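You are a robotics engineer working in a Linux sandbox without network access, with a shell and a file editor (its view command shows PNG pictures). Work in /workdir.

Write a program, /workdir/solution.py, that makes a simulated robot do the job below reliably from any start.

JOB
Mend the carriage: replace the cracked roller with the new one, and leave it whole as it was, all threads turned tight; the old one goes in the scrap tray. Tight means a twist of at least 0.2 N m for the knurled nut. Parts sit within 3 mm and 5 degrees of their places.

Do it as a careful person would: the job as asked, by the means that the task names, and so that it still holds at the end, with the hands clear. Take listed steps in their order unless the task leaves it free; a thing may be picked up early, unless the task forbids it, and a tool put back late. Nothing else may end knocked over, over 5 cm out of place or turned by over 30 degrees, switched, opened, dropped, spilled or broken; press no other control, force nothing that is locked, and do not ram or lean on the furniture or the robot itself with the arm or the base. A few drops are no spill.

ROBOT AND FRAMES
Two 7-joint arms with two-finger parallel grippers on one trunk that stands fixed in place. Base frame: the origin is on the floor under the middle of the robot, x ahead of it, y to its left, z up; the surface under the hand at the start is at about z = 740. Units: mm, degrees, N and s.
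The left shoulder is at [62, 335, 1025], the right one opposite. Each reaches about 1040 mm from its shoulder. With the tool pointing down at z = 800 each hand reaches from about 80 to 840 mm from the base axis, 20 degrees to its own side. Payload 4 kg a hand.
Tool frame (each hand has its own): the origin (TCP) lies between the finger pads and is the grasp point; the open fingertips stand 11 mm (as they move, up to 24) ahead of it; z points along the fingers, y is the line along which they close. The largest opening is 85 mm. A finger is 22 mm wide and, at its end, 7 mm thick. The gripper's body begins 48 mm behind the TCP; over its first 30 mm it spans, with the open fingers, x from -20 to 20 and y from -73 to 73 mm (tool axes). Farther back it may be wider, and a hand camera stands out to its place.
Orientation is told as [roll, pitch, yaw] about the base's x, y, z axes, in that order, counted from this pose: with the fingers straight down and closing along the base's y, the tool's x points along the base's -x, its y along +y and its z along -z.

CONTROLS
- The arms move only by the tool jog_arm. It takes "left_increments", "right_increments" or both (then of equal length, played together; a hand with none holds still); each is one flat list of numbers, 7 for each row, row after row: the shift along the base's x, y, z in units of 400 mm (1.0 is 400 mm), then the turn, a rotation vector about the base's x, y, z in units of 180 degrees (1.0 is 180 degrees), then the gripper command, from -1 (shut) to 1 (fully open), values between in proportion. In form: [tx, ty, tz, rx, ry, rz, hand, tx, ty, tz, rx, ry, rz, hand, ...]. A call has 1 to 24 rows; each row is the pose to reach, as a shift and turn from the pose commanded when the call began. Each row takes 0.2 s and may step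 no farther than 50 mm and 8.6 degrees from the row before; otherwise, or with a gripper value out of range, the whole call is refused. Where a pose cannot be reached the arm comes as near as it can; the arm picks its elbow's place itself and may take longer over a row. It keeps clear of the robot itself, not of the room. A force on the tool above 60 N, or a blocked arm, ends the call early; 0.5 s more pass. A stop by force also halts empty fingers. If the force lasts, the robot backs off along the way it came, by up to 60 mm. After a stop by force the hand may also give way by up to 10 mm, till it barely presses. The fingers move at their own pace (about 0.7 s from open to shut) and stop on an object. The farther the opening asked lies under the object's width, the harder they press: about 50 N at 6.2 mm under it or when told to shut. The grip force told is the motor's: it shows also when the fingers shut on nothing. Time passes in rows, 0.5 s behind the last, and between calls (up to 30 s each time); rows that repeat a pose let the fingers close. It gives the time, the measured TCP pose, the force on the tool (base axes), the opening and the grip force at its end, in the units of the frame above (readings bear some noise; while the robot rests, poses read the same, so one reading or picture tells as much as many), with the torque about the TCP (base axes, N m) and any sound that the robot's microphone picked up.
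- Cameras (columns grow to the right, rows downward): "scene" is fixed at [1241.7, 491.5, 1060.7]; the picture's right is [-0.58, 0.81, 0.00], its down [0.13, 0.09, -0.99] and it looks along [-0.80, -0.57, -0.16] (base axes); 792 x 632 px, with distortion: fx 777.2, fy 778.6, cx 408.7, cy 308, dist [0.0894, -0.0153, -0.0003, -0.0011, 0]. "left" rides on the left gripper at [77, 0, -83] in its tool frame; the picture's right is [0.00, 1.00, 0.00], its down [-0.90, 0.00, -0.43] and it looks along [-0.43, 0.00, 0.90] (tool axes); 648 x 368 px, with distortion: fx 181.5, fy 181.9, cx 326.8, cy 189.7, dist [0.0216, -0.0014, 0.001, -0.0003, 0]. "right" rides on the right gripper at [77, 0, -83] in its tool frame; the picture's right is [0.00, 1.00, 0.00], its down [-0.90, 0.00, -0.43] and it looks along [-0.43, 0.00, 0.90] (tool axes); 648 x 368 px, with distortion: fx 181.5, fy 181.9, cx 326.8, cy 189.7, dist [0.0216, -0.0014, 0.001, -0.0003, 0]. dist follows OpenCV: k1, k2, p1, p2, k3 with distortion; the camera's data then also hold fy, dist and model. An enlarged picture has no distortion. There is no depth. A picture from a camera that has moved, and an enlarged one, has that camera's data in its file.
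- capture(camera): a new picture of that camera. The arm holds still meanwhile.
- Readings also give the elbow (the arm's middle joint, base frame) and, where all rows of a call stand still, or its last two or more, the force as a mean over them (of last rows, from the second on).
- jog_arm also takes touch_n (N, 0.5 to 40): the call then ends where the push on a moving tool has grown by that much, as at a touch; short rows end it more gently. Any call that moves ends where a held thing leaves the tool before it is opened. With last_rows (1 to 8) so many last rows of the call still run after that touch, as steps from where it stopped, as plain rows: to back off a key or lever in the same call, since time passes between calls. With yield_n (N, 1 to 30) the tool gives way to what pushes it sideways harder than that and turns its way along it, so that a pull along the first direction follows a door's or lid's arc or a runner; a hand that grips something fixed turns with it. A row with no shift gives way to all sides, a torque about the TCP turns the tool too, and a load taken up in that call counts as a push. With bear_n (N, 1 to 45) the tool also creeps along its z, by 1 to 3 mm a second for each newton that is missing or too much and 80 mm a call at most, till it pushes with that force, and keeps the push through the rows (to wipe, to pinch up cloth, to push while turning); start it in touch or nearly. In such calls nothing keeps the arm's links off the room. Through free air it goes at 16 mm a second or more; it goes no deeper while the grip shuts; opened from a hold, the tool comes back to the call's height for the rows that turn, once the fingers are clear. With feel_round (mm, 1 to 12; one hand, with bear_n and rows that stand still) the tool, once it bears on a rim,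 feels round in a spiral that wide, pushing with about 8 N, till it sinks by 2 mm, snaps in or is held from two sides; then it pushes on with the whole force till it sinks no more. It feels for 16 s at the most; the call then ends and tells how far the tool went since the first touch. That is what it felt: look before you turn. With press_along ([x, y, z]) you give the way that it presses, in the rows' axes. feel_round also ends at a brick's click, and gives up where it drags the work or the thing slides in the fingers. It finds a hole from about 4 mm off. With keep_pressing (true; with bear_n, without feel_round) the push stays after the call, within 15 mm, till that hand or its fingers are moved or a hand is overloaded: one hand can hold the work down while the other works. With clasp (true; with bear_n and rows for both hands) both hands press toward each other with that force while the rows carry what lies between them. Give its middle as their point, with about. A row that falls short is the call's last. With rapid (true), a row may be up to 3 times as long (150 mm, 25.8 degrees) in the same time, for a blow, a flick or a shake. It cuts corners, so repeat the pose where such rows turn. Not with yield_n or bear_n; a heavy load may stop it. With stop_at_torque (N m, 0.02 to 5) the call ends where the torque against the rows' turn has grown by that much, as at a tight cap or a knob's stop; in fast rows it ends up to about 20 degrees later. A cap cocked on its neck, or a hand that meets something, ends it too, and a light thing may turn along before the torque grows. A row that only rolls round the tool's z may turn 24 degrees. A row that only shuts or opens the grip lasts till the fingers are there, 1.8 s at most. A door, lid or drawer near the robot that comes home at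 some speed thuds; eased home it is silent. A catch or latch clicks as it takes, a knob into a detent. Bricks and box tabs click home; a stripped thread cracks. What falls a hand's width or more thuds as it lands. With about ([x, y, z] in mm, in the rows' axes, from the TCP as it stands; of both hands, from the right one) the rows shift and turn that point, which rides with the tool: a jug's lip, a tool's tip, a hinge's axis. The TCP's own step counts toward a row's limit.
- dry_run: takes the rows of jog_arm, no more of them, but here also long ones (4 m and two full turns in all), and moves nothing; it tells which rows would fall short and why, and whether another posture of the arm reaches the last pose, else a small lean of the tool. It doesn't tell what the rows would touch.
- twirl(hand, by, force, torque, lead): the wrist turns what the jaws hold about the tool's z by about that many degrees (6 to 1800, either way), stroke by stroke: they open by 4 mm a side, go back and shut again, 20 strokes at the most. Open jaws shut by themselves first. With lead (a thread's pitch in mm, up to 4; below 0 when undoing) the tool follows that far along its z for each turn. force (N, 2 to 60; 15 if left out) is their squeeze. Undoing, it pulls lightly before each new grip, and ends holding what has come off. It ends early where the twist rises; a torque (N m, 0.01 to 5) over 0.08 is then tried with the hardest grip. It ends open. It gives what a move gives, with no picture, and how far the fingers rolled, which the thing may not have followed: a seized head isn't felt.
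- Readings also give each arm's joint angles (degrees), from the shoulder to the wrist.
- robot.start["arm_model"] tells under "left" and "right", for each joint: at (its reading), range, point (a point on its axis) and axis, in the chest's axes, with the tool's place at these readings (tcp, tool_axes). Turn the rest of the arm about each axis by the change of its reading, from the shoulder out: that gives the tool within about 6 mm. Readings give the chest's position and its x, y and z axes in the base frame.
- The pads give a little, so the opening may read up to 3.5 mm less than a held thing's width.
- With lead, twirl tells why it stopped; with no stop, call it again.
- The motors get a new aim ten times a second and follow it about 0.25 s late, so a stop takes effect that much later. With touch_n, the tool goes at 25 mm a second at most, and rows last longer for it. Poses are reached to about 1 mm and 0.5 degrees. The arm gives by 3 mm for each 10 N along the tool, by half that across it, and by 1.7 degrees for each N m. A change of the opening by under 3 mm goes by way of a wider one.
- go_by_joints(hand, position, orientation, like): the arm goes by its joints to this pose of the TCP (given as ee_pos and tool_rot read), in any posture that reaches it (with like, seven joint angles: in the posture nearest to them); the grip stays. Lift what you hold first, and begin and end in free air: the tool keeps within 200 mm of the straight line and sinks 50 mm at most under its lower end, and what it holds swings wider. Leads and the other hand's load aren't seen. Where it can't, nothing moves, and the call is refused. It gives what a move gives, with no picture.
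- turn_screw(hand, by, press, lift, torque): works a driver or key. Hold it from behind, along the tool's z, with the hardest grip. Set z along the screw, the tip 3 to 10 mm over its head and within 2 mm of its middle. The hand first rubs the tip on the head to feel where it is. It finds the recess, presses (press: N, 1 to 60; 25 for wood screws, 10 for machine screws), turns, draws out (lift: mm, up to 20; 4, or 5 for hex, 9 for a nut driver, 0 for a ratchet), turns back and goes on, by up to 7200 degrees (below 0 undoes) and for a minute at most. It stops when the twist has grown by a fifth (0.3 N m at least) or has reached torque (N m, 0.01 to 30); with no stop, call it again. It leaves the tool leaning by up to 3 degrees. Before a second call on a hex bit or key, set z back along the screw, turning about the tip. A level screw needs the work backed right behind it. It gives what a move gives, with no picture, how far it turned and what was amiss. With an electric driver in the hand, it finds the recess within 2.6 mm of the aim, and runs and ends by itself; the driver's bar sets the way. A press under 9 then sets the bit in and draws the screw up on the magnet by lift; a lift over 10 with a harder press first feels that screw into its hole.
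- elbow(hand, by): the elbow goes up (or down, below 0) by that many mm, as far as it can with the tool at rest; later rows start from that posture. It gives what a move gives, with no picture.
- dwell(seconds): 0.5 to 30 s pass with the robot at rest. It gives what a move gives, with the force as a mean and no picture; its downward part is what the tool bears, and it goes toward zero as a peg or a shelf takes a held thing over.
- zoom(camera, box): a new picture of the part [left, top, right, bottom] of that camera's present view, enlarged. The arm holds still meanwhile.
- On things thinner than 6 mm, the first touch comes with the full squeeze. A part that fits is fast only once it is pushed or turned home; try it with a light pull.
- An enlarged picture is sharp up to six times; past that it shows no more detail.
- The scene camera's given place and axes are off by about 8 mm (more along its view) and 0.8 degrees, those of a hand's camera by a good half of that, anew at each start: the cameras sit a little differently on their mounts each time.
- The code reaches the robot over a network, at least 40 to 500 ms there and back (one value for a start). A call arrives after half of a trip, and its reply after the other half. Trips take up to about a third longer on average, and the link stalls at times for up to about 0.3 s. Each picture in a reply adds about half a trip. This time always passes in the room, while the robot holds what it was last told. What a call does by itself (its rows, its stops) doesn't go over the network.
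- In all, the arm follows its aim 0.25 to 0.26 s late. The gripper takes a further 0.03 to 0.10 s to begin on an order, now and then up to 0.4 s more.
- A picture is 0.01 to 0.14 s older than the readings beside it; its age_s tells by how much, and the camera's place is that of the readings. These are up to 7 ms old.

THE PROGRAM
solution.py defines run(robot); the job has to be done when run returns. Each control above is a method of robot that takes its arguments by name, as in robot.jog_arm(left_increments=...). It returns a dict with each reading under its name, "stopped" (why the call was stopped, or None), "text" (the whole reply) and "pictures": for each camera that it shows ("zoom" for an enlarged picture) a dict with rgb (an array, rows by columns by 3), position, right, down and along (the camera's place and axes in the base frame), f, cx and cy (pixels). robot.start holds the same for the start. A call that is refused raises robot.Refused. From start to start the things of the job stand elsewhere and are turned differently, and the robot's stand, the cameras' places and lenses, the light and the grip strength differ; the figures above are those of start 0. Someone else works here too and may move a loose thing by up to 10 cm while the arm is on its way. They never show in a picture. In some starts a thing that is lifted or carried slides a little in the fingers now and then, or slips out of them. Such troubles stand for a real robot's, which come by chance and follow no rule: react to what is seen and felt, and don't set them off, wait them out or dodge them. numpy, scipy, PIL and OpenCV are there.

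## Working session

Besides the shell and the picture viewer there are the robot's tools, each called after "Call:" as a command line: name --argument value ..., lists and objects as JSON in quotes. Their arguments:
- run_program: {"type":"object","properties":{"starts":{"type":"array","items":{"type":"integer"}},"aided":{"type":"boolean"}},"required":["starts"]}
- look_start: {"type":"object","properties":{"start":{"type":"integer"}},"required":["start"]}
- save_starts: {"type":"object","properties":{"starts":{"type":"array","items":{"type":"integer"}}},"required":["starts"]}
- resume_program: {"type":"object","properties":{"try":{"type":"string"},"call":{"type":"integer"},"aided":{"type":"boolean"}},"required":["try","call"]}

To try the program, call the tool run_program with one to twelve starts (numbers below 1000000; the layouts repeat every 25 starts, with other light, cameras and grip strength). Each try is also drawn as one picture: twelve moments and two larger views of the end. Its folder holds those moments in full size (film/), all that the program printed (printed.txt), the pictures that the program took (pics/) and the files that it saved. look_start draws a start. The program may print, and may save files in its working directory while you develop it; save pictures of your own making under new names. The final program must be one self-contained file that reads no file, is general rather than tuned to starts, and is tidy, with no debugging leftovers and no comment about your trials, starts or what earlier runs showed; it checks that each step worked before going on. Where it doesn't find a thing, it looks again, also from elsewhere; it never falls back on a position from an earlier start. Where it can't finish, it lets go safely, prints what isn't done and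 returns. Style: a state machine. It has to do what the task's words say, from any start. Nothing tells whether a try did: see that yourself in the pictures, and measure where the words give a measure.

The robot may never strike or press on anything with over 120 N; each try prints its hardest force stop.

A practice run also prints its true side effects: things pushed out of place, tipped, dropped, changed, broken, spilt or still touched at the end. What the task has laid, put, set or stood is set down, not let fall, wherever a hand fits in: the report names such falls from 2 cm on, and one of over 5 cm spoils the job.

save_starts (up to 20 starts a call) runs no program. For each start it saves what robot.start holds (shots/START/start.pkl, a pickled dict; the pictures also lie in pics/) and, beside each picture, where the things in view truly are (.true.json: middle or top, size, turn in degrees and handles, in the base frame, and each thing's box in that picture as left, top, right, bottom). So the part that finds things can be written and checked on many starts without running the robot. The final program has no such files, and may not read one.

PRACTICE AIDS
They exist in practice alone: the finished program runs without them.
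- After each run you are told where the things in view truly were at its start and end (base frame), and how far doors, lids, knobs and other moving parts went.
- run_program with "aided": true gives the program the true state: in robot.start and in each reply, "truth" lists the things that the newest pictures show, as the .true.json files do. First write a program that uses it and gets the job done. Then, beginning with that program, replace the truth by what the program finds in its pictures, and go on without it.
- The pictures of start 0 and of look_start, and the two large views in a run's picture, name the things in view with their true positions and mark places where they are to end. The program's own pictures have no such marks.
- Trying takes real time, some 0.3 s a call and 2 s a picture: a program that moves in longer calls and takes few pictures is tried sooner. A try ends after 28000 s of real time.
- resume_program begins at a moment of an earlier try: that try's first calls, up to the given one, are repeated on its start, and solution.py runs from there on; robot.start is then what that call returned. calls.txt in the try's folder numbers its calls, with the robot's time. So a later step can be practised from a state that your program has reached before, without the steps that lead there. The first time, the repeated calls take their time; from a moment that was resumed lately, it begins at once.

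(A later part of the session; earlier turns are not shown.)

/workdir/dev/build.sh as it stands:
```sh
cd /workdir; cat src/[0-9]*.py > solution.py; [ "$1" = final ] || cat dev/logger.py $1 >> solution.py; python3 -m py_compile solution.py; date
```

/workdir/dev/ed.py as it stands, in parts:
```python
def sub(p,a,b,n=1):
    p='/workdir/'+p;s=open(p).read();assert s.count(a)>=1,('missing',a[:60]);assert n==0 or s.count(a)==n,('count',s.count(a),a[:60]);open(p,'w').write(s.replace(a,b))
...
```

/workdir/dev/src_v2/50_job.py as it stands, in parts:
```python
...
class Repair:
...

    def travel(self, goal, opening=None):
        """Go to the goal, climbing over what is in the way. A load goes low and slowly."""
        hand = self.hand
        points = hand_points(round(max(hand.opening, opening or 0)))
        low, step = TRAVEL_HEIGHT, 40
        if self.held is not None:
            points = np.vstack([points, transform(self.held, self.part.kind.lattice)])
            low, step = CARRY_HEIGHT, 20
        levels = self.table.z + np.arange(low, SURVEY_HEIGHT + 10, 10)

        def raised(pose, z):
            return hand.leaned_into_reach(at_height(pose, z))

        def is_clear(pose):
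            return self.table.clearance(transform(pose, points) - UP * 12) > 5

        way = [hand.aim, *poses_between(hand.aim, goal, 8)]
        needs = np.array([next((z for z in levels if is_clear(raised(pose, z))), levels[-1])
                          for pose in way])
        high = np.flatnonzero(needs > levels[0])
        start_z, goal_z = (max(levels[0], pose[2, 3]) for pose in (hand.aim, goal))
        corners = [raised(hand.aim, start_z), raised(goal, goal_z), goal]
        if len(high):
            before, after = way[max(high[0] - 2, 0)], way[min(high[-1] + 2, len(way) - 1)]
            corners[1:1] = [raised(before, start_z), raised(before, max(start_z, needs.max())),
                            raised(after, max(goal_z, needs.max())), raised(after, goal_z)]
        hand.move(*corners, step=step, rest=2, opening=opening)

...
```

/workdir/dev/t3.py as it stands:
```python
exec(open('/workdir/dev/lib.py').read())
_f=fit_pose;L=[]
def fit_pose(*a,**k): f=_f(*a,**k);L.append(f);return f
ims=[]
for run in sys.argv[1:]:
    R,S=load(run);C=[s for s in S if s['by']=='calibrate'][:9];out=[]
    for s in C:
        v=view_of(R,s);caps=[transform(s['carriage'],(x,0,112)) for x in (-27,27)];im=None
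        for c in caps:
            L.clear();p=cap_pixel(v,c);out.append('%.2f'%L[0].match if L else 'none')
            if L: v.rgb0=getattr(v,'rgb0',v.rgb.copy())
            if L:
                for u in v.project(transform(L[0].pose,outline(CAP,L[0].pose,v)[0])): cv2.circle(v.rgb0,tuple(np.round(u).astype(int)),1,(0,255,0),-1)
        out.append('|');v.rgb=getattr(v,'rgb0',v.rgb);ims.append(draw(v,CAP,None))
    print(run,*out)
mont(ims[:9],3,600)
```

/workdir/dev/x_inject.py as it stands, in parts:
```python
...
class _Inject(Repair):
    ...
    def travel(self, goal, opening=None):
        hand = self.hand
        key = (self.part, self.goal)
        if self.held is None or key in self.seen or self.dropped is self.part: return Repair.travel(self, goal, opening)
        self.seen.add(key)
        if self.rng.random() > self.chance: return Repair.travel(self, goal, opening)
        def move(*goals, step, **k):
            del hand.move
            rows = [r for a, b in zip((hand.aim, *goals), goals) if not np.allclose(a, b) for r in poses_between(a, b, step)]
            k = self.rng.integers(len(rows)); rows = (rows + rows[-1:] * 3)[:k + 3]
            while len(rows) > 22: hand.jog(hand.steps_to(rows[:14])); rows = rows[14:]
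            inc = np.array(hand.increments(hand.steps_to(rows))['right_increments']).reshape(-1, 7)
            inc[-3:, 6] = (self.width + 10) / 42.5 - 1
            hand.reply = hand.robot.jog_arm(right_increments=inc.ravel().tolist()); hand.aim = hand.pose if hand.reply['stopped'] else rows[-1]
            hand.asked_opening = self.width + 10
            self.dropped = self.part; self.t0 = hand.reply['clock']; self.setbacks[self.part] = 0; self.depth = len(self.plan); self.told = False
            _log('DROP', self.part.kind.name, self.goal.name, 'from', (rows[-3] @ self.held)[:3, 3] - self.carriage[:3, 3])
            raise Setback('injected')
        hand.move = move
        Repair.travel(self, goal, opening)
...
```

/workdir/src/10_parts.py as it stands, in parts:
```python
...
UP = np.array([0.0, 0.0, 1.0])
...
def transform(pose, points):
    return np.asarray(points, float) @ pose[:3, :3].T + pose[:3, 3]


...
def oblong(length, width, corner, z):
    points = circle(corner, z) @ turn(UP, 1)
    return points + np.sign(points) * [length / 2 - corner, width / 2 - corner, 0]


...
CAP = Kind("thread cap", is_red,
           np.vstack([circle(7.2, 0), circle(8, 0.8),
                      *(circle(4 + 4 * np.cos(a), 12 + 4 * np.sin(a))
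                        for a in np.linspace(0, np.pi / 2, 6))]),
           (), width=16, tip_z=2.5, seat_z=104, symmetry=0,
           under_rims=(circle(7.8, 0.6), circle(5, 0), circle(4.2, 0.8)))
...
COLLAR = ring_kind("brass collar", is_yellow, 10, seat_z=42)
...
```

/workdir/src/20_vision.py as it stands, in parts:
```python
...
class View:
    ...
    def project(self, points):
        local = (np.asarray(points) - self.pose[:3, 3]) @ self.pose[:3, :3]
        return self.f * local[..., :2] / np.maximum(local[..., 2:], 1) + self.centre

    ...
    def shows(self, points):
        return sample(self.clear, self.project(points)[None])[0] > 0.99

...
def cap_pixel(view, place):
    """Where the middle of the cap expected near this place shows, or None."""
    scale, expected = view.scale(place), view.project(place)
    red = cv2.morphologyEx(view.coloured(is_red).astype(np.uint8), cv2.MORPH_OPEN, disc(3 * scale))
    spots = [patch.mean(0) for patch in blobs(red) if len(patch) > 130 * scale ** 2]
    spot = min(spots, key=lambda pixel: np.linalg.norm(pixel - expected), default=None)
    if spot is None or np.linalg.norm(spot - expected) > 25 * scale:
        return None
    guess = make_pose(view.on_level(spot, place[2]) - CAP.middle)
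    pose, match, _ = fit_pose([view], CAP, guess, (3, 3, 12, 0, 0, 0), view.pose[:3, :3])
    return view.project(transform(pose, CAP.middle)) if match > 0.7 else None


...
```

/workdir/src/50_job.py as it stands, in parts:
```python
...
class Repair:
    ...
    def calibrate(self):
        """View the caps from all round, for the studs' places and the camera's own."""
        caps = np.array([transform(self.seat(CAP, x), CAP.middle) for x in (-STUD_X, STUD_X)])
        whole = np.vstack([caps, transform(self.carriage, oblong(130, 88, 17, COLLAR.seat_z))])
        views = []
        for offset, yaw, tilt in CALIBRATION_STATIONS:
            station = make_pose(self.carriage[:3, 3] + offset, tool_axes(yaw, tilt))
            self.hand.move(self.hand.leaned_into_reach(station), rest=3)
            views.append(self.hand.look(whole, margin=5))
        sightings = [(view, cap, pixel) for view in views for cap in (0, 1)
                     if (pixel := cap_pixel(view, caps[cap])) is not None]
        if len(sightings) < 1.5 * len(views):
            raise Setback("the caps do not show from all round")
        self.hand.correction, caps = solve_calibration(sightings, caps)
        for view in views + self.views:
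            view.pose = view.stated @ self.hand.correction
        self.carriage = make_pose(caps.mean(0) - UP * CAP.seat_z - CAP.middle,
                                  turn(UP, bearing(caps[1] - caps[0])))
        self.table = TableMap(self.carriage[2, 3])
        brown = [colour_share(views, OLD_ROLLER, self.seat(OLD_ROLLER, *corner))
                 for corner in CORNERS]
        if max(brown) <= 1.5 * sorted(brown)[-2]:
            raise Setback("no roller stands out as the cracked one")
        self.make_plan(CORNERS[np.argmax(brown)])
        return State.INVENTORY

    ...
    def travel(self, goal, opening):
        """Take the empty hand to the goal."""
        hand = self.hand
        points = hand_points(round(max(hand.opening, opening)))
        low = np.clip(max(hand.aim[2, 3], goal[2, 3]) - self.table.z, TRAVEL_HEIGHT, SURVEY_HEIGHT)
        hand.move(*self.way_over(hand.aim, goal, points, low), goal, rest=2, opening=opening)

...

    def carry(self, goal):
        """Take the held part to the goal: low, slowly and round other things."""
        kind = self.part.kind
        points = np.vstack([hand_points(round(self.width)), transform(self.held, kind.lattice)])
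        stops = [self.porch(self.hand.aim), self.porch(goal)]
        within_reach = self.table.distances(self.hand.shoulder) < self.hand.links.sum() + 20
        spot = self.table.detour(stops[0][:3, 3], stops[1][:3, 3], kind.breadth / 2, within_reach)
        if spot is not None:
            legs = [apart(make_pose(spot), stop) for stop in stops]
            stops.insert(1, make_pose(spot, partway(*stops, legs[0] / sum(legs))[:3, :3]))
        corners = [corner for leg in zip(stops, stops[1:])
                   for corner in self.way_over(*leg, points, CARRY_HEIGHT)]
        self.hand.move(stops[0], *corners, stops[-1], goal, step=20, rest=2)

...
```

View /tmp/a.png

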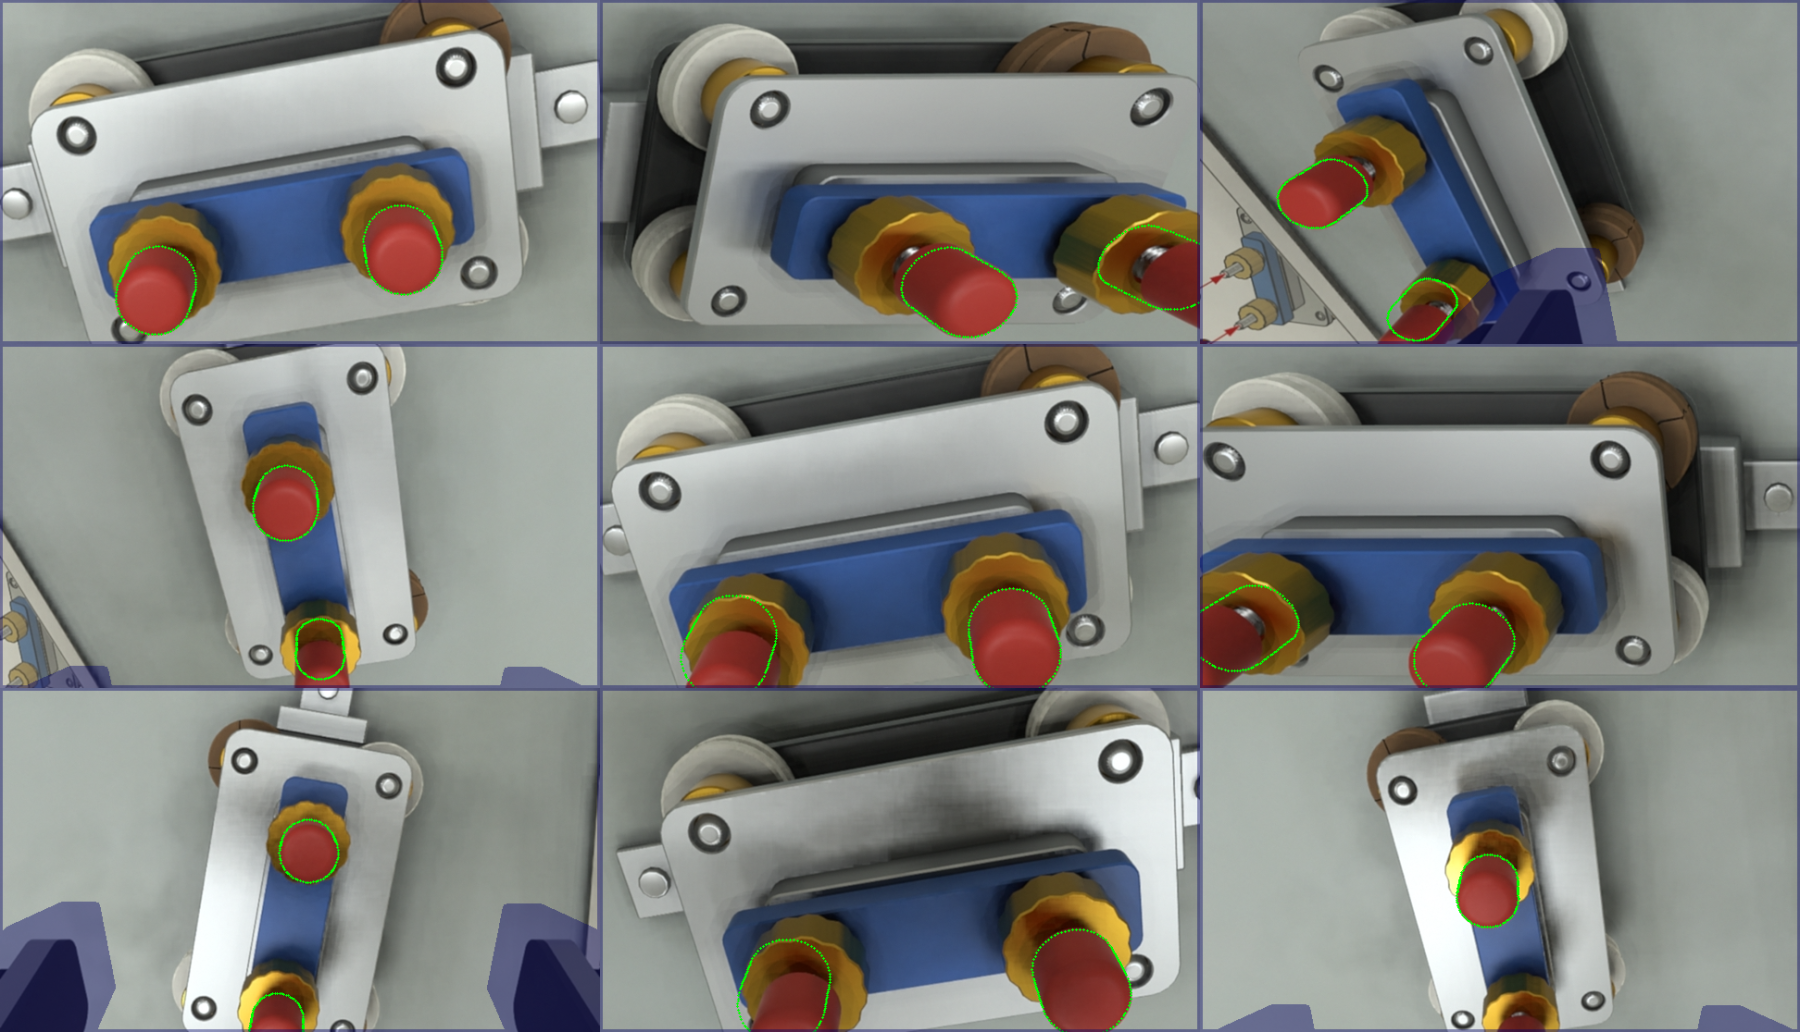

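```bash
cd /workdir && cat > /tmp/e.py <<'EOF'
exec(open('dev/ed.py').read())
sub('src/50_job.py','''        whole = np.vstack([caps, transform(self.carriage, oblong(130, 88, 17, COLLAR.seat_z))])
''','''        whole = transform(self.carriage, np.vstack([oblong(130, 88, 17, COLLAR.seat_z),
                                                    oblong(94, 40, 20, CAP.seat_z + CAP.height)]))
''')
sub('src/20_vision.py','''    pose, match, _ = fit_pose([view], CAP, guess, (3, 3, 12, 0, 0, 0), view.pose[:3, :3])
    return view.project(transform(pose, CAP.middle)) if match > 0.7 else None
''','''    sight = Rotation.align_vectors(place - view.pose[:3, 3], UP)[0].as_matrix()
    pose, match, _ = fit_pose([view], CAP, guess, (3, 3, 18, 0, 0, 0), sight)
    if match < 0.75 or not view.shows(transform(pose, CAP.body)).all():
        return None
    return view.project(transform(pose, CAP.middle))
''')
sub('src/50_job.py','if len(sightings) < 1.5 * len(views):','if len(sightings) <= len(views):')
EOF
python3 /tmp/e.py; python3 dev/t3.py 020_start107 020_start132 020_start84; grep -h CAL runs/020_start{56,59,79,81}/log.txt
python3 - <<'EOF'
s=open('/workdir/dev/x_inject.py').read()
s=s.replace('def travel(self, goal, opening=None)','def carry(self, goal)').replace('Repair.travel(self, goal, opening)','Repair.carry(self, goal)')
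open('/workdir/dev/x_inject.py','w').write(s)
EOF
for n in 57 58 61; do grep -E "PRINT|ANY" runs/017_start$n/log.txt | cut -c1-170; echo; done
```

```text
020_start107 1.00 1.00 | 0.99 0.69 | 1.00 0.84 | 1.00 0.80 | 0.51 1.01 | 0.45 0.99 | 0.85 1.00 | 1.01 0.59 | none 0.99 |
020_start132 1.00 1.00 | 0.99 none | 0.99 none | 1.00 none | 0.45 1.00 | 0.49 1.00 | 1.00 1.00 | 1.00 none | none 1.00 |
020_start84 1.00 1.00 | 1.00 0.71 | 1.00 0.93 | 1.00 1.01 | 1.00 1.00 | 0.49 1.01 | none 1.00 | 0.99 0.62 | none 1.00 |
CAL [-1.8  0.3 -0.5 -0.1 -0.2 -0.  -2.3 -2.  -2.3 -1.8 -0.1] n 32 p80 0.22 max 3.22
CAL [-1.8  0.3 -0.6 -0.1 -0.2 -0.  -2.3 -2.  -2.3 -1.8 -0. ] n 32 p80 0.22 max 3.23
CAL [-6.6  2.   5.8  0.2  0.2  0.3 -8.1 -3.  -8.2 -2.8  0.9] n 30 p80 0.23 max 0.34
CAL [-6.6  1.7  6.5  0.2  0.2  0.3 -8.  -3.  -8.2 -2.8  0. ] n 30 p80 0.24 max 0.37
CAL [ 1.3  0.3  7.3  0.  -0.3  0.2 -4.  -1.5 -4.2 -1.6  0.6] n 30 p80 0.22 max 0.47
CAL [ 1.2  0.1  7.8  0.  -0.3  0.2 -4.  -1.5 -4.2 -1.6  0. ] n 30 p80 0.25 max 0.48
CAL [-3.1 -2.  -4.5  0.3 -0.2  0.4 -0.9 -0.2 -1.1 -0.3  0. ] n 30 p80 0.25 max 7.94
CAL [-3.1 -2.  -4.5  0.3 -0.2  0.4 -0.9 -0.2 -1.1 -0.3  0. ] n 30 p80 0.25 max 7.94
    ANY4 scrap tray [ 305.3 -176.1  753.8] yaw 144.8 lean 0.3 moved [ 1.3 -4.1 -1.2] q 0.98 col 0.96 err [-0.7 -0.1  9.8] 145.0 None
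    ANY3 new roller [1091.3 -134.8  741.4] yaw -0.0 lean 9.4 moved [11.3  1.2 -5.6] q 0.30 col 1.00 err [423.3  49.2 -33.6] -180.0 0
    ANY4 new roller [485.9  18.1 746.5] yaw 0.0 lean 0.7 moved [ 1.9 -1.9 -0.5] q 0.83 col 1.00 err [-0.1  0.1 -0.5] 72.0 0
PRINT park: stopped in row 7 (right hand): the held thing left the tool; the commanded pose is now the measured one
    ANY4 knurled nut [620.1 -29.3 747.7] yaw -14.7 lean 0.5 moved [ 0.1 -1.3 -0.3] q 0.81 col 0.95 err [-0.9 -0.3 -0.3] 40.0 0
PRINT scrap: stopped in row 1 (right hand): the held thing left the tool; the commanded pose is now the measured one
    ANY4 cracked roller [535.7 -87.3 746.8] yaw -0.0 lean 1.7 moved [-0.3  0.7 -0.2] q 0.85 col 0.96 err [-1.3  0.7 -0.2] 173.0 0
    ANY4 cracked roller [ 304.6 -176.4  750.9] yaw -65.2 lean 2.6 moved [-0.9 -0.4 -0.1] q 0.88 col 0.80 err [-1.4 -0.4 -0.1] 107.0 0
PRINT grasp: the fingers did not close on the thread cap
    ANY4 thread cap [557.8  19.8 748. ] yaw 0.0 lean 1.6 moved [ 1.8 -0.2  0. ] q 0.82 col 0.92 err [-1.2  0.8 -0. ] 180.0 0
    ANY4 cracked roller [ 305.4 -176.2  750.9] yaw -65.3 lean 2.4 moved [0.8 0.1 4.3] q 0.85 col 0.80 err [-0.6 -0.2 -0.1] 107.0 0
PRINT The carriage is mended; the cracked roller is in the scrap tray.

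    ANY4 scrap tray [ 278.  -108.2  756.6] yaw 0.5 lean 3.3 moved [ 2.  -4.2  1.6] q 0.91 col 0.95 err [ 1.  -0.2 12.6] -178.0 None
    ANY4 new roller [ 656.9 -126.7  748.1] yaw 0.0 lean 1.6 moved [0.9 1.3 1.1] q 0.82 col 1.00 err [ 0.9 -0.7  1.1] 43.0 0
PRINT lift: stopped in row 7 (right hand): the held thing left the tool; the commanded pose is now the measured one
    ANY4 knurled nut [593.5 -57.2 839.1] yaw -7.2 lean 0.5 moved [ 0.3 -0.1  5.1] q 0.93 col 0.82 err [ 0.5 -0.2  1.1] 59.0 0
    ANY4 knurled nut [454.5  11.7 748.7] yaw -19.6 lean 1.1 moved [ 0.5 -0.3  0.7] q 0.90 col 0.88 err [ 0.5 -0.3  0.7] 2.0 0
PRINT scrap: stopped in row 15 (right hand): the held thing left the tool; the commanded pose is now the measured one
    ANY4 cracked roller [714.4  19.  758.5] yaw 124.9 lean 88.1 moved [-1.6 -1.  11.5] q 0.65 col 0.94 err [ 0.4 -1.   1.5] 125.0 90
    ANY4 cracked roller [420.1 133.4 757.6] yaw 119.9 lean 88.4 moved [ 2.1 -0.6  0.6] q 0.71 col 0.95 err [ 1.1 -0.6  0.6] 120.0 90
    ANY4 cracked roller [421.1 134.6 747.8] yaw 89.7 lean 2.4 moved [3.1 0.6 1.2] q 0.85 col 0.95 err [ 1.1 -0.4  0.8] 135.0 0
    ANY4 cracked roller [ 278.9 -105.9  751.8] yaw 31.3 lean 2.8 moved [1.3 1.2 0.8] q 0.85 col 0.84 err [ 0.9 -0.9  0.8] 77.0 0
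    ANY4 cracked roller [ 279.  -105.7  751.8] yaw 31.3 lean 2.5 moved [0.2 0.3 5.3] q 0.89 col 0.85 err [ 1.  -0.7  0.8] 77.0 0
PRINT The carriage is mended; the cracked roller is in the scrap tray.

    ANY4 scrap tray [404.2 -11.5 753.5] yaw 20.7 lean 0.3 moved [ 0.2  0.5 -1.4] q 0.96 col 0.94 err [-0.8 -0.5 -1.5] -159.0 0
    ANY4 new roller [844.8 -99.7 745.9] yaw 0.0 lean 0.3 moved [ 4.8  0.3 -1.1] q 0.93 col 1.00 err [-0.2  0.3 -1.1] 158.0 0
PRINT park: stopped in row 1 (right hand): the held thing left the tool; the commanded pose is now the measured one
    ANY4 knurled nut [649.8 -19.  747.5] yaw 9.1 lean 0.5 moved [ 1.8  1.  -0.5] q 0.99 col 0.79 err [-0.2  0.  -0.5] 60.0 0
    ANY4 new roller [429.8 126.  746. ] yaw -0.1 lean 0.1 moved [-0.2 -0.  -0.6] q 0.94 col 1.00 err [-0.2 -0.  -1. ] 158.0 0
    ANY4 cracked roller [404.  -11.7 750.5] yaw 60.8 lean 0.4 moved [-0.6 -0.2 -0.5] q 0.98 col 0.84 err [-1.   0.3 -0.5] -121.0 0
PRINT The carriage is mended; the cracked roller is in the scrap tray.
```

```bash
cd /workdir && rm -rf dev/src_v3 && cp -r src dev/src_v3 && sh dev/build.sh dev/x_inject.py; df -h /workdir | tail -1
```

```text
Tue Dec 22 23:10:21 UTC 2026
/dev/vda        252G  3.9G   78G   5% /
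```

Call:
run_program --starts '[75,76,77,78,79,80,81,107,83,84,85,86]' --aided true

```text
start 75: the program ran to its end; ended at 2465 s after 1085 calls; force stops 0; side effects: none; picture: runs/021_start75/film.png
truly, at the start (base frame, mm): roller middle [822.0, -137.0, 747.0], turned -26.0 degrees; brass collar middle [668.0, -80.0, 789.0], turned -180.0 degrees; roller middle [572.0, -80.0, 775.0], turned -180.0 degrees; brass collar middle [572.0, -80.0, 789.0], turned -180.0 degrees; roller middle [668.0, -134.0, 775.0], turned -180.0 degrees; brass collar middle [668.0, -134.0, 789.0], turned -180.0 degrees; roller middle [572.0, -134.0, 775.0], turned -180.0 degrees; brass collar middle [572.0, -134.0, 789.0], turned -180.0 degrees; carriage cover middle [620.0, -107.0, 804.0], turned -180.0 degrees; belt clamp middle [620.0, -107.0, 817.0], turned -180.0 degrees; knurled nut middle [647.0, -107.0, 830.0], turned -180.0 degrees; thread cap middle [647.0, -107.0, 852.0], turned -180.0 degrees; knurled nut middle [593.0, -107.0, 830.0], turned -180.0 degrees; thread cap middle [593.0, -107.0, 852.0], turned -180.0 degrees; cracked roller middle [668.0, -80.0, 775.0], turned -180.0 degrees; scrap tray top [432.0, 37.0, 744.0], turned -86.0 degrees
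truly, at the end (base frame, mm): roller middle [668.0, -80.0, 775.0], turned -136.0 degrees; brass collar middle [668.0, -80.0, 789.0], turned 124.0 degrees; roller middle [572.0, -80.0, 775.0], turned -180.0 degrees; brass collar middle [572.0, -80.0, 789.0], turned -180.0 degrees; roller middle [668.0, -134.0, 775.0], turned -180.0 degrees; brass collar middle [668.0, -134.0, 789.0], turned -180.0 degrees; roller middle [572.0, -134.0, 775.0], turned -180.0 degrees; carriage cover middle [621.0, -107.0, 804.0], turned 180.0 degrees; belt clamp middle [620.0, -106.0, 817.0], turned -180.0 degrees; knurled nut middle [647.0, -107.0, 830.0], turned -32.0 degrees; thread cap middle [647.0, -107.0, 852.0], turned 171.0 degrees; knurled nut middle [593.0, -107.0, 830.0], turned 103.0 degrees; thread cap middle [593.0, -107.0, 852.0], turned -170.0 degrees; cracked roller middle [442.0, 14.0, 751.0], turned 49.0 degrees; scrap tray top [432.0, 37.0, 744.0], turned -86.0 degrees; scrap tray middle [432.0, 37.0, 755.0], turned -86.0 degrees

start 76: the program ran to its end; ended at 2832 s after 1270 calls; force stops 0; side effects: none; picture: runs/021_start76/film.png
truly, at the start (base frame, mm): roller middle [846.0, -64.0, 747.0], turned 114.0 degrees; brass collar middle [718.0, -80.0, 789.0], turned -180.0 degrees; roller middle [622.0, -80.0, 775.0], turned -180.0 degrees; brass collar middle [622.0, -80.0, 789.0], turned -180.0 degrees; roller middle [718.0, -134.0, 775.0], turned -180.0 degrees; brass collar middle [718.0, -134.0, 789.0], turned -180.0 degrees; roller middle [622.0, -134.0, 775.0], turned -180.0 degrees; brass collar middle [622.0, -134.0, 789.0], turned -180.0 degrees; carriage cover middle [670.0, -107.0, 804.0], turned -180.0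 degrees; belt clamp middle [670.0, -107.0, 817.0], turned -180.0 degrees; knurled nut middle [697.0, -107.0, 830.0], turned -180.0 degrees; thread cap middle [697.0, -107.0, 852.0], turned -180.0 degrees; knurled nut middle [643.0, -107.0, 830.0], turned -180.0 degrees; thread cap middle [643.0, -107.0, 852.0], turned -180.0 degrees; cracked roller middle [718.0, -80.0, 775.0], turned -180.0 degrees; scrap tray top [480.0, 4.0, 744.0], turned 164.0 degrees
truly, at the end (base frame, mm): roller middle [718.0, -80.0, 775.0], turned 12.0 degrees; brass collar middle [718.0, -80.0, 789.0], turned 1.0 degrees; roller middle [622.0, -80.0, 775.0], turned -180.0 degrees; brass collar middle [622.0, -80.0, 789.0], turned -180.0 degrees; roller middle [718.0, -134.0, 775.0], turned -180.0 degrees; brass collar middle [718.0, -134.0, 789.0], turned -180.0 degrees; roller middle [622.0, -134.0, 775.0], turned -180.0 degrees; brass collar middle [622.0, -134.0, 789.0], turned -180.0 degrees; carriage cover middle [669.0, -107.0, 804.0], turned 180.0 degrees; belt clamp middle [671.0, -107.0, 817.0], turned 180.0 degrees; knurled nut middle [697.0, -107.0, 830.0], turned 24.0 degrees; thread cap middle [697.0, -107.0, 852.0], turned 47.0 degrees; knurled nut middle [643.0, -107.0, 830.0], turned -139.0 degrees; thread cap middle [643.0, -107.0, 852.0], turned 177.0 degrees; cracked roller middle [479.0, 6.0, 751.0], turned -160.0 degrees; scrap tray top [480.0, 4.0, 744.0], turned 164.0 degrees

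start 77: the program ran to its end; ended at 1236 s after 564 calls; force stops 0; side effects: none; picture: runs/021_start77/film.png
truly, at the start (base frame, mm): roller middle [759.0, 66.0, 747.0], turned -43.0 degrees; brass collar middle [668.0, -30.0, 789.0], turned -180.0 degrees; roller middle [572.0, -30.0, 775.0], turned -180.0 degrees; brass collar middle [572.0, -30.0, 789.0], turned -180.0 degrees; roller middle [668.0, -84.0, 775.0], turned -180.0 degrees; brass collar middle [668.0, -84.0, 789.0], turned -180.0 degrees; roller middle [572.0, -84.0, 775.0], turned -180.0 degrees; brass collar middle [572.0, -84.0, 789.0], turned -180.0 degrees; carriage cover middle [620.0, -57.0, 804.0], turned -180.0 degrees; belt clamp middle [620.0, -57.0, 817.0], turned -180.0 degrees; knurled nut middle [647.0, -57.0, 830.0], turned -180.0 degrees; thread cap middle [647.0, -57.0, 852.0], turned -180.0 degrees; knurled nut middle [593.0, -57.0, 830.0], turned -180.0 degrees; thread cap middle [593.0, -57.0, 852.0], turned -180.0 degrees; cracked roller middle [668.0, -30.0, 775.0], turned -180.0 degrees; scrap tray top [441.0, 35.0, 744.0], turned -177.0 degrees
truly, at the end (base frame, mm): roller middle [759.0, 66.0, 747.0], turned -43.0 degrees; brass collar middle [668.0, -30.0, 789.0], turned -180.0 degrees; roller middle [572.0, -30.0, 775.0], turned -180.0 degrees; brass collar middle [572.0, -30.0, 789.0], turned -180.0 degrees; roller middle [668.0, -84.0, 775.0], turned -180.0 degrees; brass collar middle [668.0, -84.0, 789.0], turned -180.0 degrees; roller middle [572.0, -84.0, 775.0], turned -180.0 degrees; brass collar middle [572.0, -84.0, 789.0], turned -180.0 degrees; carriage cover middle [620.0, -57.0, 804.0], turned -180.0 degrees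; belt clamp middle [531.0, -196.0, 745.0], turned -179.0 degrees; knurled nut middle [482.0, 197.0, 748.0], turned 59.0 degrees; thread cap middle [541.0, 142.0, 748.0], turned 49.0 degrees; knurled nut middle [448.0, -62.0, 748.0], turned 59.0 degrees; thread cap middle [481.0, 135.0, 748.0], turned -60.0 degrees; cracked roller middle [668.0, -30.0, 775.0], turned -180.0 degrees; scrap tray top [439.0, 35.0, 744.0], turned -178.0 degrees

start 78: the program ran to its end; ended at 2110 s after 983 calls; force stops 0; side effects: none; picture: runs/021_start78/film.png
truly, at the start (base frame, mm): roller middle [600.0, 83.0, 747.0], turned 38.0 degrees; brass collar middle [718.0, -80.0, 789.0], turned 180.0 degrees; roller middle [622.0, -80.0, 775.0], turned -180.0 degrees; brass collar middle [622.0, -80.0, 789.0], turned 180.0 degrees; roller middle [718.0, -134.0, 775.0], turned -180.0 degrees; brass collar middle [718.0, -134.0, 789.0], turned 180.0 degrees; roller middle [622.0, -134.0, 775.0], turned -180.0 degrees; carriage cover middle [670.0, -107.0, 804.0], turned -180.0 degrees; belt clamp middle [670.0, -107.0, 817.0], turned -180.0 degrees; knurled nut middle [697.0, -107.0, 830.0], turned -180.0 degrees; thread cap middle [697.0, -107.0, 852.0], turned -180.0 degrees; knurled nut middle [643.0, -107.0, 830.0], turned 180.0 degrees; thread cap middle [643.0, -107.0, 852.0], turned -180.0 degrees; cracked roller middle [718.0, -80.0, 775.0], turned -180.0 degrees; scrap tray top [386.0, 11.0, 744.0], turned -155.0 degrees; scrap tray middle [386.0, 11.0, 755.0], turned -155.0 degrees
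truly, at the end (base frame, mm): roller middle [718.0, -80.0, 775.0], turned -106.0 degrees; brass collar middle [718.0, -80.0, 789.0], turned -21.0 degrees; roller middle [622.0, -80.0, 775.0], turned 180.0 degrees; brass collar middle [622.0, -80.0, 789.0], turned 180.0 degrees; roller middle [718.0, -134.0, 775.0], turned -180.0 degrees; brass collar middle [718.0, -134.0, 789.0], turned 180.0 degrees; roller middle [622.0, -134.0, 775.0], turned -180.0 degrees; brass collar middle [622.0, -134.0, 789.0], turned 180.0 degrees; carriage cover middle [670.0, -108.0, 804.0], turned 180.0 degrees; belt clamp middle [670.0, -107.0, 817.0], turned 180.0 degrees; knurled nut middle [697.0, -107.0, 830.0], turned 44.0 degrees; thread cap middle [697.0, -107.0, 852.0], turned -158.0 degrees; knurled nut middle [643.0, -107.0, 830.0], turned 99.0 degrees; thread cap middle [643.0, -107.0, 852.0], turned -126.0 degrees; cracked roller middle [386.0, 10.0, 751.0], turned -115.0 degrees; scrap tray top [386.0, 11.0, 744.0], turned -155.0 degrees

start 79: the program ran to its end; ended at 1218 s after 526 calls; force stops 0; side effects: none; picture: runs/021_start79/film.png
truly, at the start (base frame, mm): roller middle [697.0, -228.0, 747.0], turned -79.0 degrees; brass collar middle [668.0, -80.0, 789.0], turned -180.0 degrees; roller middle [572.0, -80.0, 775.0], turned -180.0 degrees; brass collar middle [572.0, -80.0, 789.0], turned -180.0 degrees; roller middle [668.0, -134.0, 775.0], turned -180.0 degrees; brass collar middle [668.0, -134.0, 789.0], turned -180.0 degrees; roller middle [572.0, -134.0, 775.0], turned -180.0 degrees; brass collar middle [572.0, -134.0, 789.0], turned -180.0 degrees; carriage cover middle [620.0, -107.0, 804.0], turned -180.0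 degrees; belt clamp middle [620.0, -107.0, 817.0], turned -180.0 degrees; knurled nut middle [647.0, -107.0, 830.0], turned -180.0 degrees; thread cap middle [647.0, -107.0, 852.0], turned -180.0 degrees; knurled nut middle [593.0, -107.0, 830.0], turned -180.0 degrees; thread cap middle [593.0, -107.0, 852.0], turned -180.0 degrees; cracked roller middle [668.0, -80.0, 775.0], turned -180.0 degrees; scrap tray top [447.0, -190.0, 744.0], turned -154.0 degrees
truly, at the end (base frame, mm): roller middle [697.0, -228.0, 747.0], turned -79.0 degrees; brass collar middle [556.0, 134.0, 747.0], turned 147.0 degrees; roller middle [572.0, -80.0, 775.0], turned -180.0 degrees; brass collar middle [572.0, -80.0, 789.0], turned -180.0 degrees; roller middle [668.0, -134.0, 775.0], turned -180.0 degrees; brass collar middle [668.0, -134.0, 789.0], turned -180.0 degrees; roller middle [572.0, -134.0, 775.0], turned -180.0 degrees; brass collar middle [572.0, -134.0, 789.0], turned -180.0 degrees; carriage cover middle [622.0, 50.0, 748.0], turned 179.0 degrees; belt clamp middle [464.0, 35.0, 745.0], turned 180.0 degrees; knurled nut middle [731.0, -14.0, 748.0], turned 60.0 degrees; thread cap middle [532.0, 80.0, 748.0], turned -180.0 degrees; knurled nut middle [593.0, -20.0, 748.0], turned 60.0 degrees; thread cap middle [523.0, -18.0, 748.0], turned -171.0 degrees; cracked roller middle [726.0, -180.0, 747.0], turned 82.0 degrees; scrap tray top [447.0, -190.0, 744.0], turned -154.0 degrees

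start 80: the program ran to its end; ended at 2158 s after 973 calls; force stops 0; side effects: roller worn was dropped, not set down; picture: runs/021_start80/film.png
truly, at the start (base frame, mm): roller middle [620.0, 90.0, 747.0], turned -63.0 degrees; brass collar middle [668.0, -30.0, 789.0], turned -180.0 degrees; roller middle [572.0, -30.0, 775.0], turned -180.0 degrees; brass collar middle [572.0, -30.0, 789.0], turned -180.0 degrees; roller middle [668.0, -84.0, 775.0], turned -180.0 degrees; brass collar middle [668.0, -84.0, 789.0], turned -180.0 degrees; roller middle [572.0, -84.0, 775.0], turned -180.0 degrees; brass collar middle [572.0, -84.0, 789.0], turned -180.0 degrees; carriage cover middle [620.0, -57.0, 804.0], turned -180.0 degrees; belt clamp middle [620.0, -57.0, 817.0], turned -180.0 degrees; knurled nut middle [647.0, -57.0, 830.0], turned -180.0 degrees; thread cap middle [647.0, -57.0, 852.0], turned -180.0 degrees; knurled nut middle [593.0, -57.0, 830.0], turned -180.0 degrees; thread cap middle [593.0, -57.0, 852.0], turned -180.0 degrees; cracked roller middle [668.0, -30.0, 775.0], turned -180.0 degrees; scrap tray top [406.0, -47.0, 744.0], turned 166.0 degrees
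truly, at the end (base frame, mm): roller middle [668.0, -30.0, 775.0], turned -33.0 degrees; brass collar middle [668.0, -30.0, 789.0], turned -118.0 degrees; roller middle [572.0, -30.0, 775.0], turned -180.0 degrees; brass collar middle [572.0, -30.0, 789.0], turned -180.0 degrees; roller middle [668.0, -84.0, 775.0], turned -180.0 degrees; brass collar middle [668.0, -84.0, 789.0], turned -180.0 degrees; roller middle [572.0, -84.0, 775.0], turned -180.0 degrees; brass collar middle [572.0, -84.0, 789.0], turned -180.0 degrees; carriage cover middle [642.0, 36.0, 758.0], turned -173.0 degrees; belt clamp middle [456.0, 216.0, 745.0], turned -180.0 degrees; knurled nut middle [433.0, 152.0, 748.0], turned 59.0 degrees; thread cap middle [546.0, 138.0, 748.0], turned 139.0 degrees; knurled nut middle [595.0, 31.0, 749.0], turned 55.0 degrees; thread cap middle [494.0, 147.0, 748.0], turned 135.0 degrees; cracked roller middle [407.0, -47.0, 751.0], turned -159.0 degrees; scrap tray top [406.0, -47.0, 744.0], turned 166.0 degrees
lost knurled nut

start 81: the program ran to its end; ended at 1499 s after 695 calls; force stops 0; side effects: none; picture: runs/021_start81/film.png
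truly, at the start (base frame, mm): roller middle [787.0, 0.0, 747.0], turned -80.0 degrees; brass collar middle [718.0, -130.0, 789.0], turned -180.0 degrees; roller middle [622.0, -130.0, 775.0], turned -180.0 degrees; brass collar middle [622.0, -130.0, 789.0], turned -180.0 degrees; roller middle [718.0, -184.0, 775.0], turned -180.0 degrees; brass collar middle [718.0, -184.0, 789.0], turned -180.0 degrees; roller middle [622.0, -184.0, 775.0], turned -180.0 degrees; brass collar middle [622.0, -184.0, 789.0], turned -180.0 degrees; carriage cover middle [670.0, -157.0, 804.0], turned -180.0 degrees; belt clamp middle [670.0, -157.0, 817.0], turned -180.0 degrees; knurled nut middle [697.0, -157.0, 830.0], turned -180.0 degrees; thread cap middle [697.0, -157.0, 852.0], turned -180.0 degrees; knurled nut middle [643.0, -157.0, 830.0], turned -180.0 degrees; thread cap middle [643.0, -157.0, 852.0], turned -180.0 degrees; cracked roller middle [718.0, -130.0, 775.0], turned -180.0 degrees; scrap tray top [377.0, -158.0, 744.0], turned 170.0 degrees
truly, at the end (base frame, mm): roller middle [718.0, -129.0, 775.0], turned 89.0 degrees; brass collar middle [718.0, -129.0, 789.0], turned -81.0 degrees; roller middle [622.0, -130.0, 775.0], turned -180.0 degrees; brass collar middle [622.0, -130.0, 789.0], turned -180.0 degrees; roller middle [718.0, -184.0, 775.0], turned -180.0 degrees; brass collar middle [718.0, -184.0, 789.0], turned -180.0 degrees; roller middle [622.0, -184.0, 775.0], turned -180.0 degrees; brass collar middle [622.0, -184.0, 789.0], turned -180.0 degrees; carriage cover middle [671.0, -156.0, 804.0], turned -180.0 degrees; belt clamp middle [671.0, -157.0, 817.0], turned 180.0 degrees; knurled nut middle [697.0, -157.0, 830.0], turned 44.0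 degrees; thread cap middle [697.0, -157.0, 852.0], turned -160.0 degrees; knurled nut middle [643.0, -157.0, 830.0], turned 96.0 degrees; thread cap middle [643.0, -157.0, 852.0], turned -160.0 degrees; cracked roller middle [377.0, -157.0, 751.0], turned -161.0 degrees; scrap tray top [377.0, -158.0, 744.0], turned 170.0 degrees

start 107: the program ran to its end; ended at 1929 s after 912 calls; force stops 0; side effects: none; picture: runs/021_start107/film.png
truly, at the start (base frame, mm): roller middle [486.0, 18.0, 747.0], turned 72.0 degrees; brass collar middle [668.0, -130.0, 789.0], turned 180.0 degrees; roller middle [572.0, -130.0, 775.0], turned -180.0 degrees; brass collar middle [572.0, -130.0, 789.0], turned 180.0 degrees; roller middle [668.0, -184.0, 775.0], turned -180.0 degrees; brass collar middle [668.0, -184.0, 789.0], turned 180.0 degrees; roller middle [572.0, -184.0, 775.0], turned -180.0 degrees; brass collar middle [572.0, -184.0, 789.0], turned 180.0 degrees; carriage cover middle [620.0, -157.0, 804.0], turned -180.0 degrees; belt clamp middle [620.0, -157.0, 817.0], turned -180.0 degrees; knurled nut middle [647.0, -157.0, 830.0], turned -180.0 degrees; thread cap middle [647.0, -157.0, 852.0], turned -180.0 degrees; knurled nut middle [593.0, -157.0, 830.0], turned 180.0 degrees; thread cap middle [593.0, -157.0, 852.0], turned -180.0 degrees; cracked roller middle [668.0, -130.0, 775.0], turned -180.0 degrees; scrap tray top [306.0, -176.0, 744.0], turned 145.0 degrees
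truly, at the end (base frame, mm): roller middle [668.0, -130.0, 775.0], turned -118.0 degrees; brass collar middle [668.0, -130.0, 789.0], turned -172.0 degrees; roller middle [572.0, -130.0, 775.0], turned -180.0 degrees; brass collar middle [572.0, -130.0, 789.0], turned 180.0 degrees; roller middle [668.0, -184.0, 775.0], turned 180.0 degrees; brass collar middle [668.0, -184.0, 789.0], turned 180.0 degrees; roller middle [572.0, -184.0, 775.0], turned -180.0 degrees; carriage cover middle [620.0, -157.0, 804.0], turned -180.0 degrees; belt clamp middle [257.0, 6.0, 745.0], turned -180.0 degrees; knurled nut middle [649.0, -67.0, 748.0], turned 60.0 degrees; thread cap middle [548.0, 46.0, 748.0], turned -180.0 degrees; knurled nut middle [600.0, -7.0, 748.0], turned 60.0 degrees; thread cap middle [570.0, 197.0, 748.0], turned -154.0 degrees; cracked roller middle [305.0, -176.0, 751.0], turned 6.0 degrees; scrap tray top [306.0, -176.0, 744.0], turned 145.0 degrees; scrap tray middle [306.0, -176.0, 755.0], turned 145.0 degrees
lost thread cap

start 83: the program ran to its end; ended at 1491 s after 639 calls; force stops 0; side effects: none; picture: runs/021_start83/film.png
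truly, at the start (base frame, mm): roller middle [656.0, -126.0, 747.0], turned 43.0 degrees; brass collar middle [668.0, -30.0, 789.0], turned -180.0 degrees; roller middle [572.0, -30.0, 775.0], turned -180.0 degrees; brass collar middle [572.0, -30.0, 789.0], turned -180.0 degrees; roller middle [668.0, -84.0, 775.0], turned -180.0 degrees; brass collar middle [668.0, -84.0, 789.0], turned -180.0 degrees; roller middle [572.0, -84.0, 775.0], turned -180.0 degrees; brass collar middle [572.0, -84.0, 789.0], turned -180.0 degrees; carriage cover middle [620.0, -57.0, 804.0], turned -180.0 degrees; belt clamp middle [620.0, -57.0, 817.0], turned -180.0 degrees; knurled nut middle [647.0, -57.0, 830.0], turned -180.0 degrees; thread cap middle [647.0, -57.0, 852.0], turned -180.0 degrees; knurled nut middle [593.0, -57.0, 830.0], turned -180.0 degrees; thread cap middle [593.0, -57.0, 852.0], turned -180.0 degrees; cracked roller middle [668.0, -30.0, 775.0], turned -180.0 degrees; scrap tray top [277.0, -108.0, 744.0], turned -178.0 degrees
truly, at the end (base frame, mm): roller middle [668.0, -29.0, 775.0], turned -2.0 degrees; brass collar middle [668.0, -30.0, 789.0], turned 170.0 degrees; roller middle [572.0, -30.0, 775.0], turned -180.0 degrees; brass collar middle [572.0, -30.0, 789.0], turned -180.0 degrees; roller middle [668.0, -84.0, 775.0], turned -180.0 degrees; brass collar middle [668.0, -84.0, 789.0], turned -180.0 degrees; roller middle [572.0, -84.0, 775.0], turned -180.0 degrees; brass collar middle [572.0, -84.0, 789.0], turned -180.0 degrees; carriage cover middle [621.0, -57.0, 804.0], turned 180.0 degrees; belt clamp middle [621.0, -57.0, 817.0], turned 180.0 degrees; knurled nut middle [647.0, -57.0, 830.0], turned 46.0 degrees; thread cap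 middle [647.0, -57.0, 852.0], turned 160.0 degrees; knurled nut middle [593.0, -57.0, 830.0], turned 39.0 degrees; thread cap middle [593.0, -57.0, 852.0], turned -179.0 degrees; cracked roller middle [277.0, -107.0, 751.0], turned -119.0 degrees; scrap tray top [277.0, -107.0, 744.0], turned -178.0 degrees

start 84: the program ran to its end; ended at 2416 s after 1164 calls; force stops 0; side effects: none; picture: runs/021_start84/film.png
truly, at the start (base frame, mm): roller middle [906.0, 62.0, 747.0], turned 30.0 degrees; brass collar middle [718.0, -80.0, 789.0], turned 180.0 degrees; roller middle [622.0, -80.0, 775.0], turned -180.0 degrees; brass collar middle [622.0, -80.0, 789.0], turned 180.0 degrees; roller middle [718.0, -134.0, 775.0], turned -180.0 degrees; brass collar middle [718.0, -134.0, 789.0], turned 180.0 degrees; roller middle [622.0, -134.0, 775.0], turned -180.0 degrees; brass collar middle [622.0, -134.0, 789.0], turned 180.0 degrees; carriage cover middle [670.0, -107.0, 804.0], turned -180.0 degrees; belt clamp middle [670.0, -107.0, 817.0], turned -180.0 degrees; knurled nut middle [697.0, -107.0, 830.0], turned -180.0 degrees; thread cap middle [697.0, -107.0, 852.0], turned -180.0 degrees; knurled nut middle [643.0, -107.0, 830.0], turned 180.0 degrees; thread cap middle [643.0, -107.0, 852.0], turned -180.0 degrees; cracked roller middle [718.0, -80.0, 775.0], turned -180.0 degrees; scrap tray top [421.0, -155.0, 744.0], turned 172.0 degrees
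truly, at the end (base frame, mm): roller middle [718.0, -80.0, 775.0], turned -160.0 degrees; brass collar middle [718.0, -80.0, 789.0], turned -169.0 degrees; roller middle [622.0, -80.0, 775.0], turned -180.0 degrees; brass collar middle [622.0, -80.0, 789.0], turned 180.0 degrees; roller middle [718.0, -134.0, 775.0], turned -180.0 degrees; brass collar middle [718.0, -134.0, 789.0], turned 180.0 degrees; roller middle [622.0, -134.0, 775.0], turned -180.0 degrees; brass collar middle [622.0, -134.0, 789.0], turned 180.0 degrees; carriage cover middle [671.0, -107.0, 804.0], turned 180.0 degrees; belt clamp middle [670.0, -106.0, 817.0], turned -180.0 degrees; knurled nut middle [697.0, -107.0, 830.0], turned 0.0 degrees; thread cap middle [697.0, -107.0, 852.0], turned -165.0 degrees; knurled nut middle [643.0, -107.0, 830.0], turned 50.0 degrees; thread cap middle [643.0, -107.0, 852.0], turned 124.0 degrees; cracked roller middle [421.0, -155.0, 751.0], turned 153.0 degrees; scrap tray top [421.0, -155.0, 744.0], turned 172.0 degrees

start 85: the program ran to its end; ended at 1645 s after 723 calls; force stops 0; side effects: none; picture: runs/021_start85/film.png
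truly, at the start (base frame, mm): roller middle [551.0, -173.0, 747.0], turned -80.0 degrees; brass collar middle [668.0, -80.0, 789.0], turned 180.0 degrees; roller middle [572.0, -80.0, 775.0], turned -180.0 degrees; brass collar middle [572.0, -80.0, 789.0], turned 180.0 degrees; roller middle [668.0, -134.0, 775.0], turned -180.0 degrees; brass collar middle [668.0, -134.0, 789.0], turned 180.0 degrees; roller middle [572.0, -134.0, 775.0], turned -180.0 degrees; brass collar middle [572.0, -134.0, 789.0], turned 180.0 degrees; carriage cover middle [620.0, -107.0, 804.0], turned -180.0 degrees; belt clamp middle [620.0, -107.0, 817.0], turned -180.0 degrees; knurled nut middle [647.0, -107.0, 830.0], turned -180.0 degrees; thread cap middle [647.0, -107.0, 852.0], turned -180.0 degrees; knurled nut middle [593.0, -107.0, 830.0], turned 180.0 degrees; thread cap middle [593.0, -107.0, 852.0], turned -180.0 degrees; cracked roller middle [668.0, -80.0, 775.0], turned -180.0 degrees; scrap tray top [427.0, -150.0, 744.0], turned -158.0 degrees
truly, at the end (base frame, mm): roller middle [668.0, -80.0, 775.0], turned -162.0 degrees; brass collar middle [668.0, -80.0, 789.0], turned 15.0 degrees; roller middle [572.0, -80.0, 775.0], turned -180.0 degrees; brass collar middle [572.0, -80.0, 789.0], turned 180.0 degrees; roller middle [668.0, -134.0, 775.0], turned -180.0 degrees; brass collar middle [668.0, -134.0, 789.0], turned 180.0 degrees; roller middle [572.0, -134.0, 775.0], turned -180.0 degrees; brass collar middle [572.0, -134.0, 789.0], turned 180.0 degrees; carriage cover middle [658.0, -1.0, 757.0], turned 179.0 degrees; belt clamp middle [492.0, -48.0, 745.0], turned -180.0 degrees; knurled nut middle [514.0, 6.0, 748.0], turned 60.0 degrees; thread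 cap middle [655.0, 31.0, 748.0], turned 169.0 degrees; knurled nut middle [480.0, 65.0, 748.0], turned 60.0 degrees; thread cap middle [447.0, 13.0, 748.0], turned 180.0 degrees; cracked roller middle [427.0, -151.0, 751.0], turned 61.0 degrees; scrap tray top [428.0, -150.0, 744.0], turned -158.0 degrees
lost thread cap

start 86: the program ran to its end; ended at 1660 s after 803 calls; force stops 0; side effects: none; picture: runs/021_start86/film.png
truly, at the start (base frame, mm): roller middle [845.0, -100.0, 747.0], turned 158.0 degrees; brass collar middle [668.0, -80.0, 789.0], turned 180.0 degrees; roller middle [572.0, -80.0, 775.0], turned -180.0 degrees; brass collar middle [572.0, -80.0, 789.0], turned 180.0 degrees; roller middle [668.0, -134.0, 775.0], turned -180.0 degrees; brass collar middle [668.0, -134.0, 789.0], turned 180.0 degrees; roller middle [572.0, -134.0, 775.0], turned -180.0 degrees; brass collar middle [572.0, -134.0, 789.0], turned 180.0 degrees; carriage cover middle [620.0, -107.0, 804.0], turned -180.0 degrees; belt clamp middle [620.0, -107.0, 817.0], turned -180.0 degrees; knurled nut middle [647.0, -107.0, 830.0], turned -180.0 degrees; thread cap middle [647.0, -107.0, 852.0], turned -180.0 degrees; knurled nut middle [593.0, -107.0, 830.0], turned 180.0 degrees; thread cap middle [593.0, -107.0, 852.0], turned -180.0 degrees; cracked roller middle [668.0, -80.0, 775.0], turned -180.0 degrees; scrap tray top [405.0, -12.0, 744.0], turned -159.0 degrees
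truly, at the end (base frame, mm): roller middle [668.0, -80.0, 775.0], turned 168.0 degrees; brass collar middle [668.0, -80.0, 789.0], turned -55.0 degrees; roller middle [572.0, -80.0, 775.0], turned -180.0 degrees; brass collar middle [572.0, -80.0, 789.0], turned 180.0 degrees; roller middle [668.0, -134.0, 775.0], turned -180.0 degrees; brass collar middle [668.0, -134.0, 789.0], turned 180.0 degrees; roller middle [572.0, -134.0, 775.0], turned -180.0 degrees; brass collar middle [572.0, -134.0, 789.0], turned 180.0 degrees; carriage cover middle [621.0, -107.0, 804.0], turned 180.0 degrees; belt clamp middle [620.0, -107.0, 817.0], turned 180.0 degrees; knurled nut middle [647.0, -107.0, 830.0], turned -66.0 degrees; thread cap middle [647.0, -107.0, 852.0], turned -180.0 degrees; knurled nut middle [593.0, -107.0, 830.0], turned 93.0 degrees; thread cap middle [593.0, -107.0, 852.0], turned 174.0 degrees; cracked roller middle [405.0, -10.0, 751.0], turned -120.0 degrees; scrap tray top [406.0, -11.0, 744.0], turned -159.0 degrees
```

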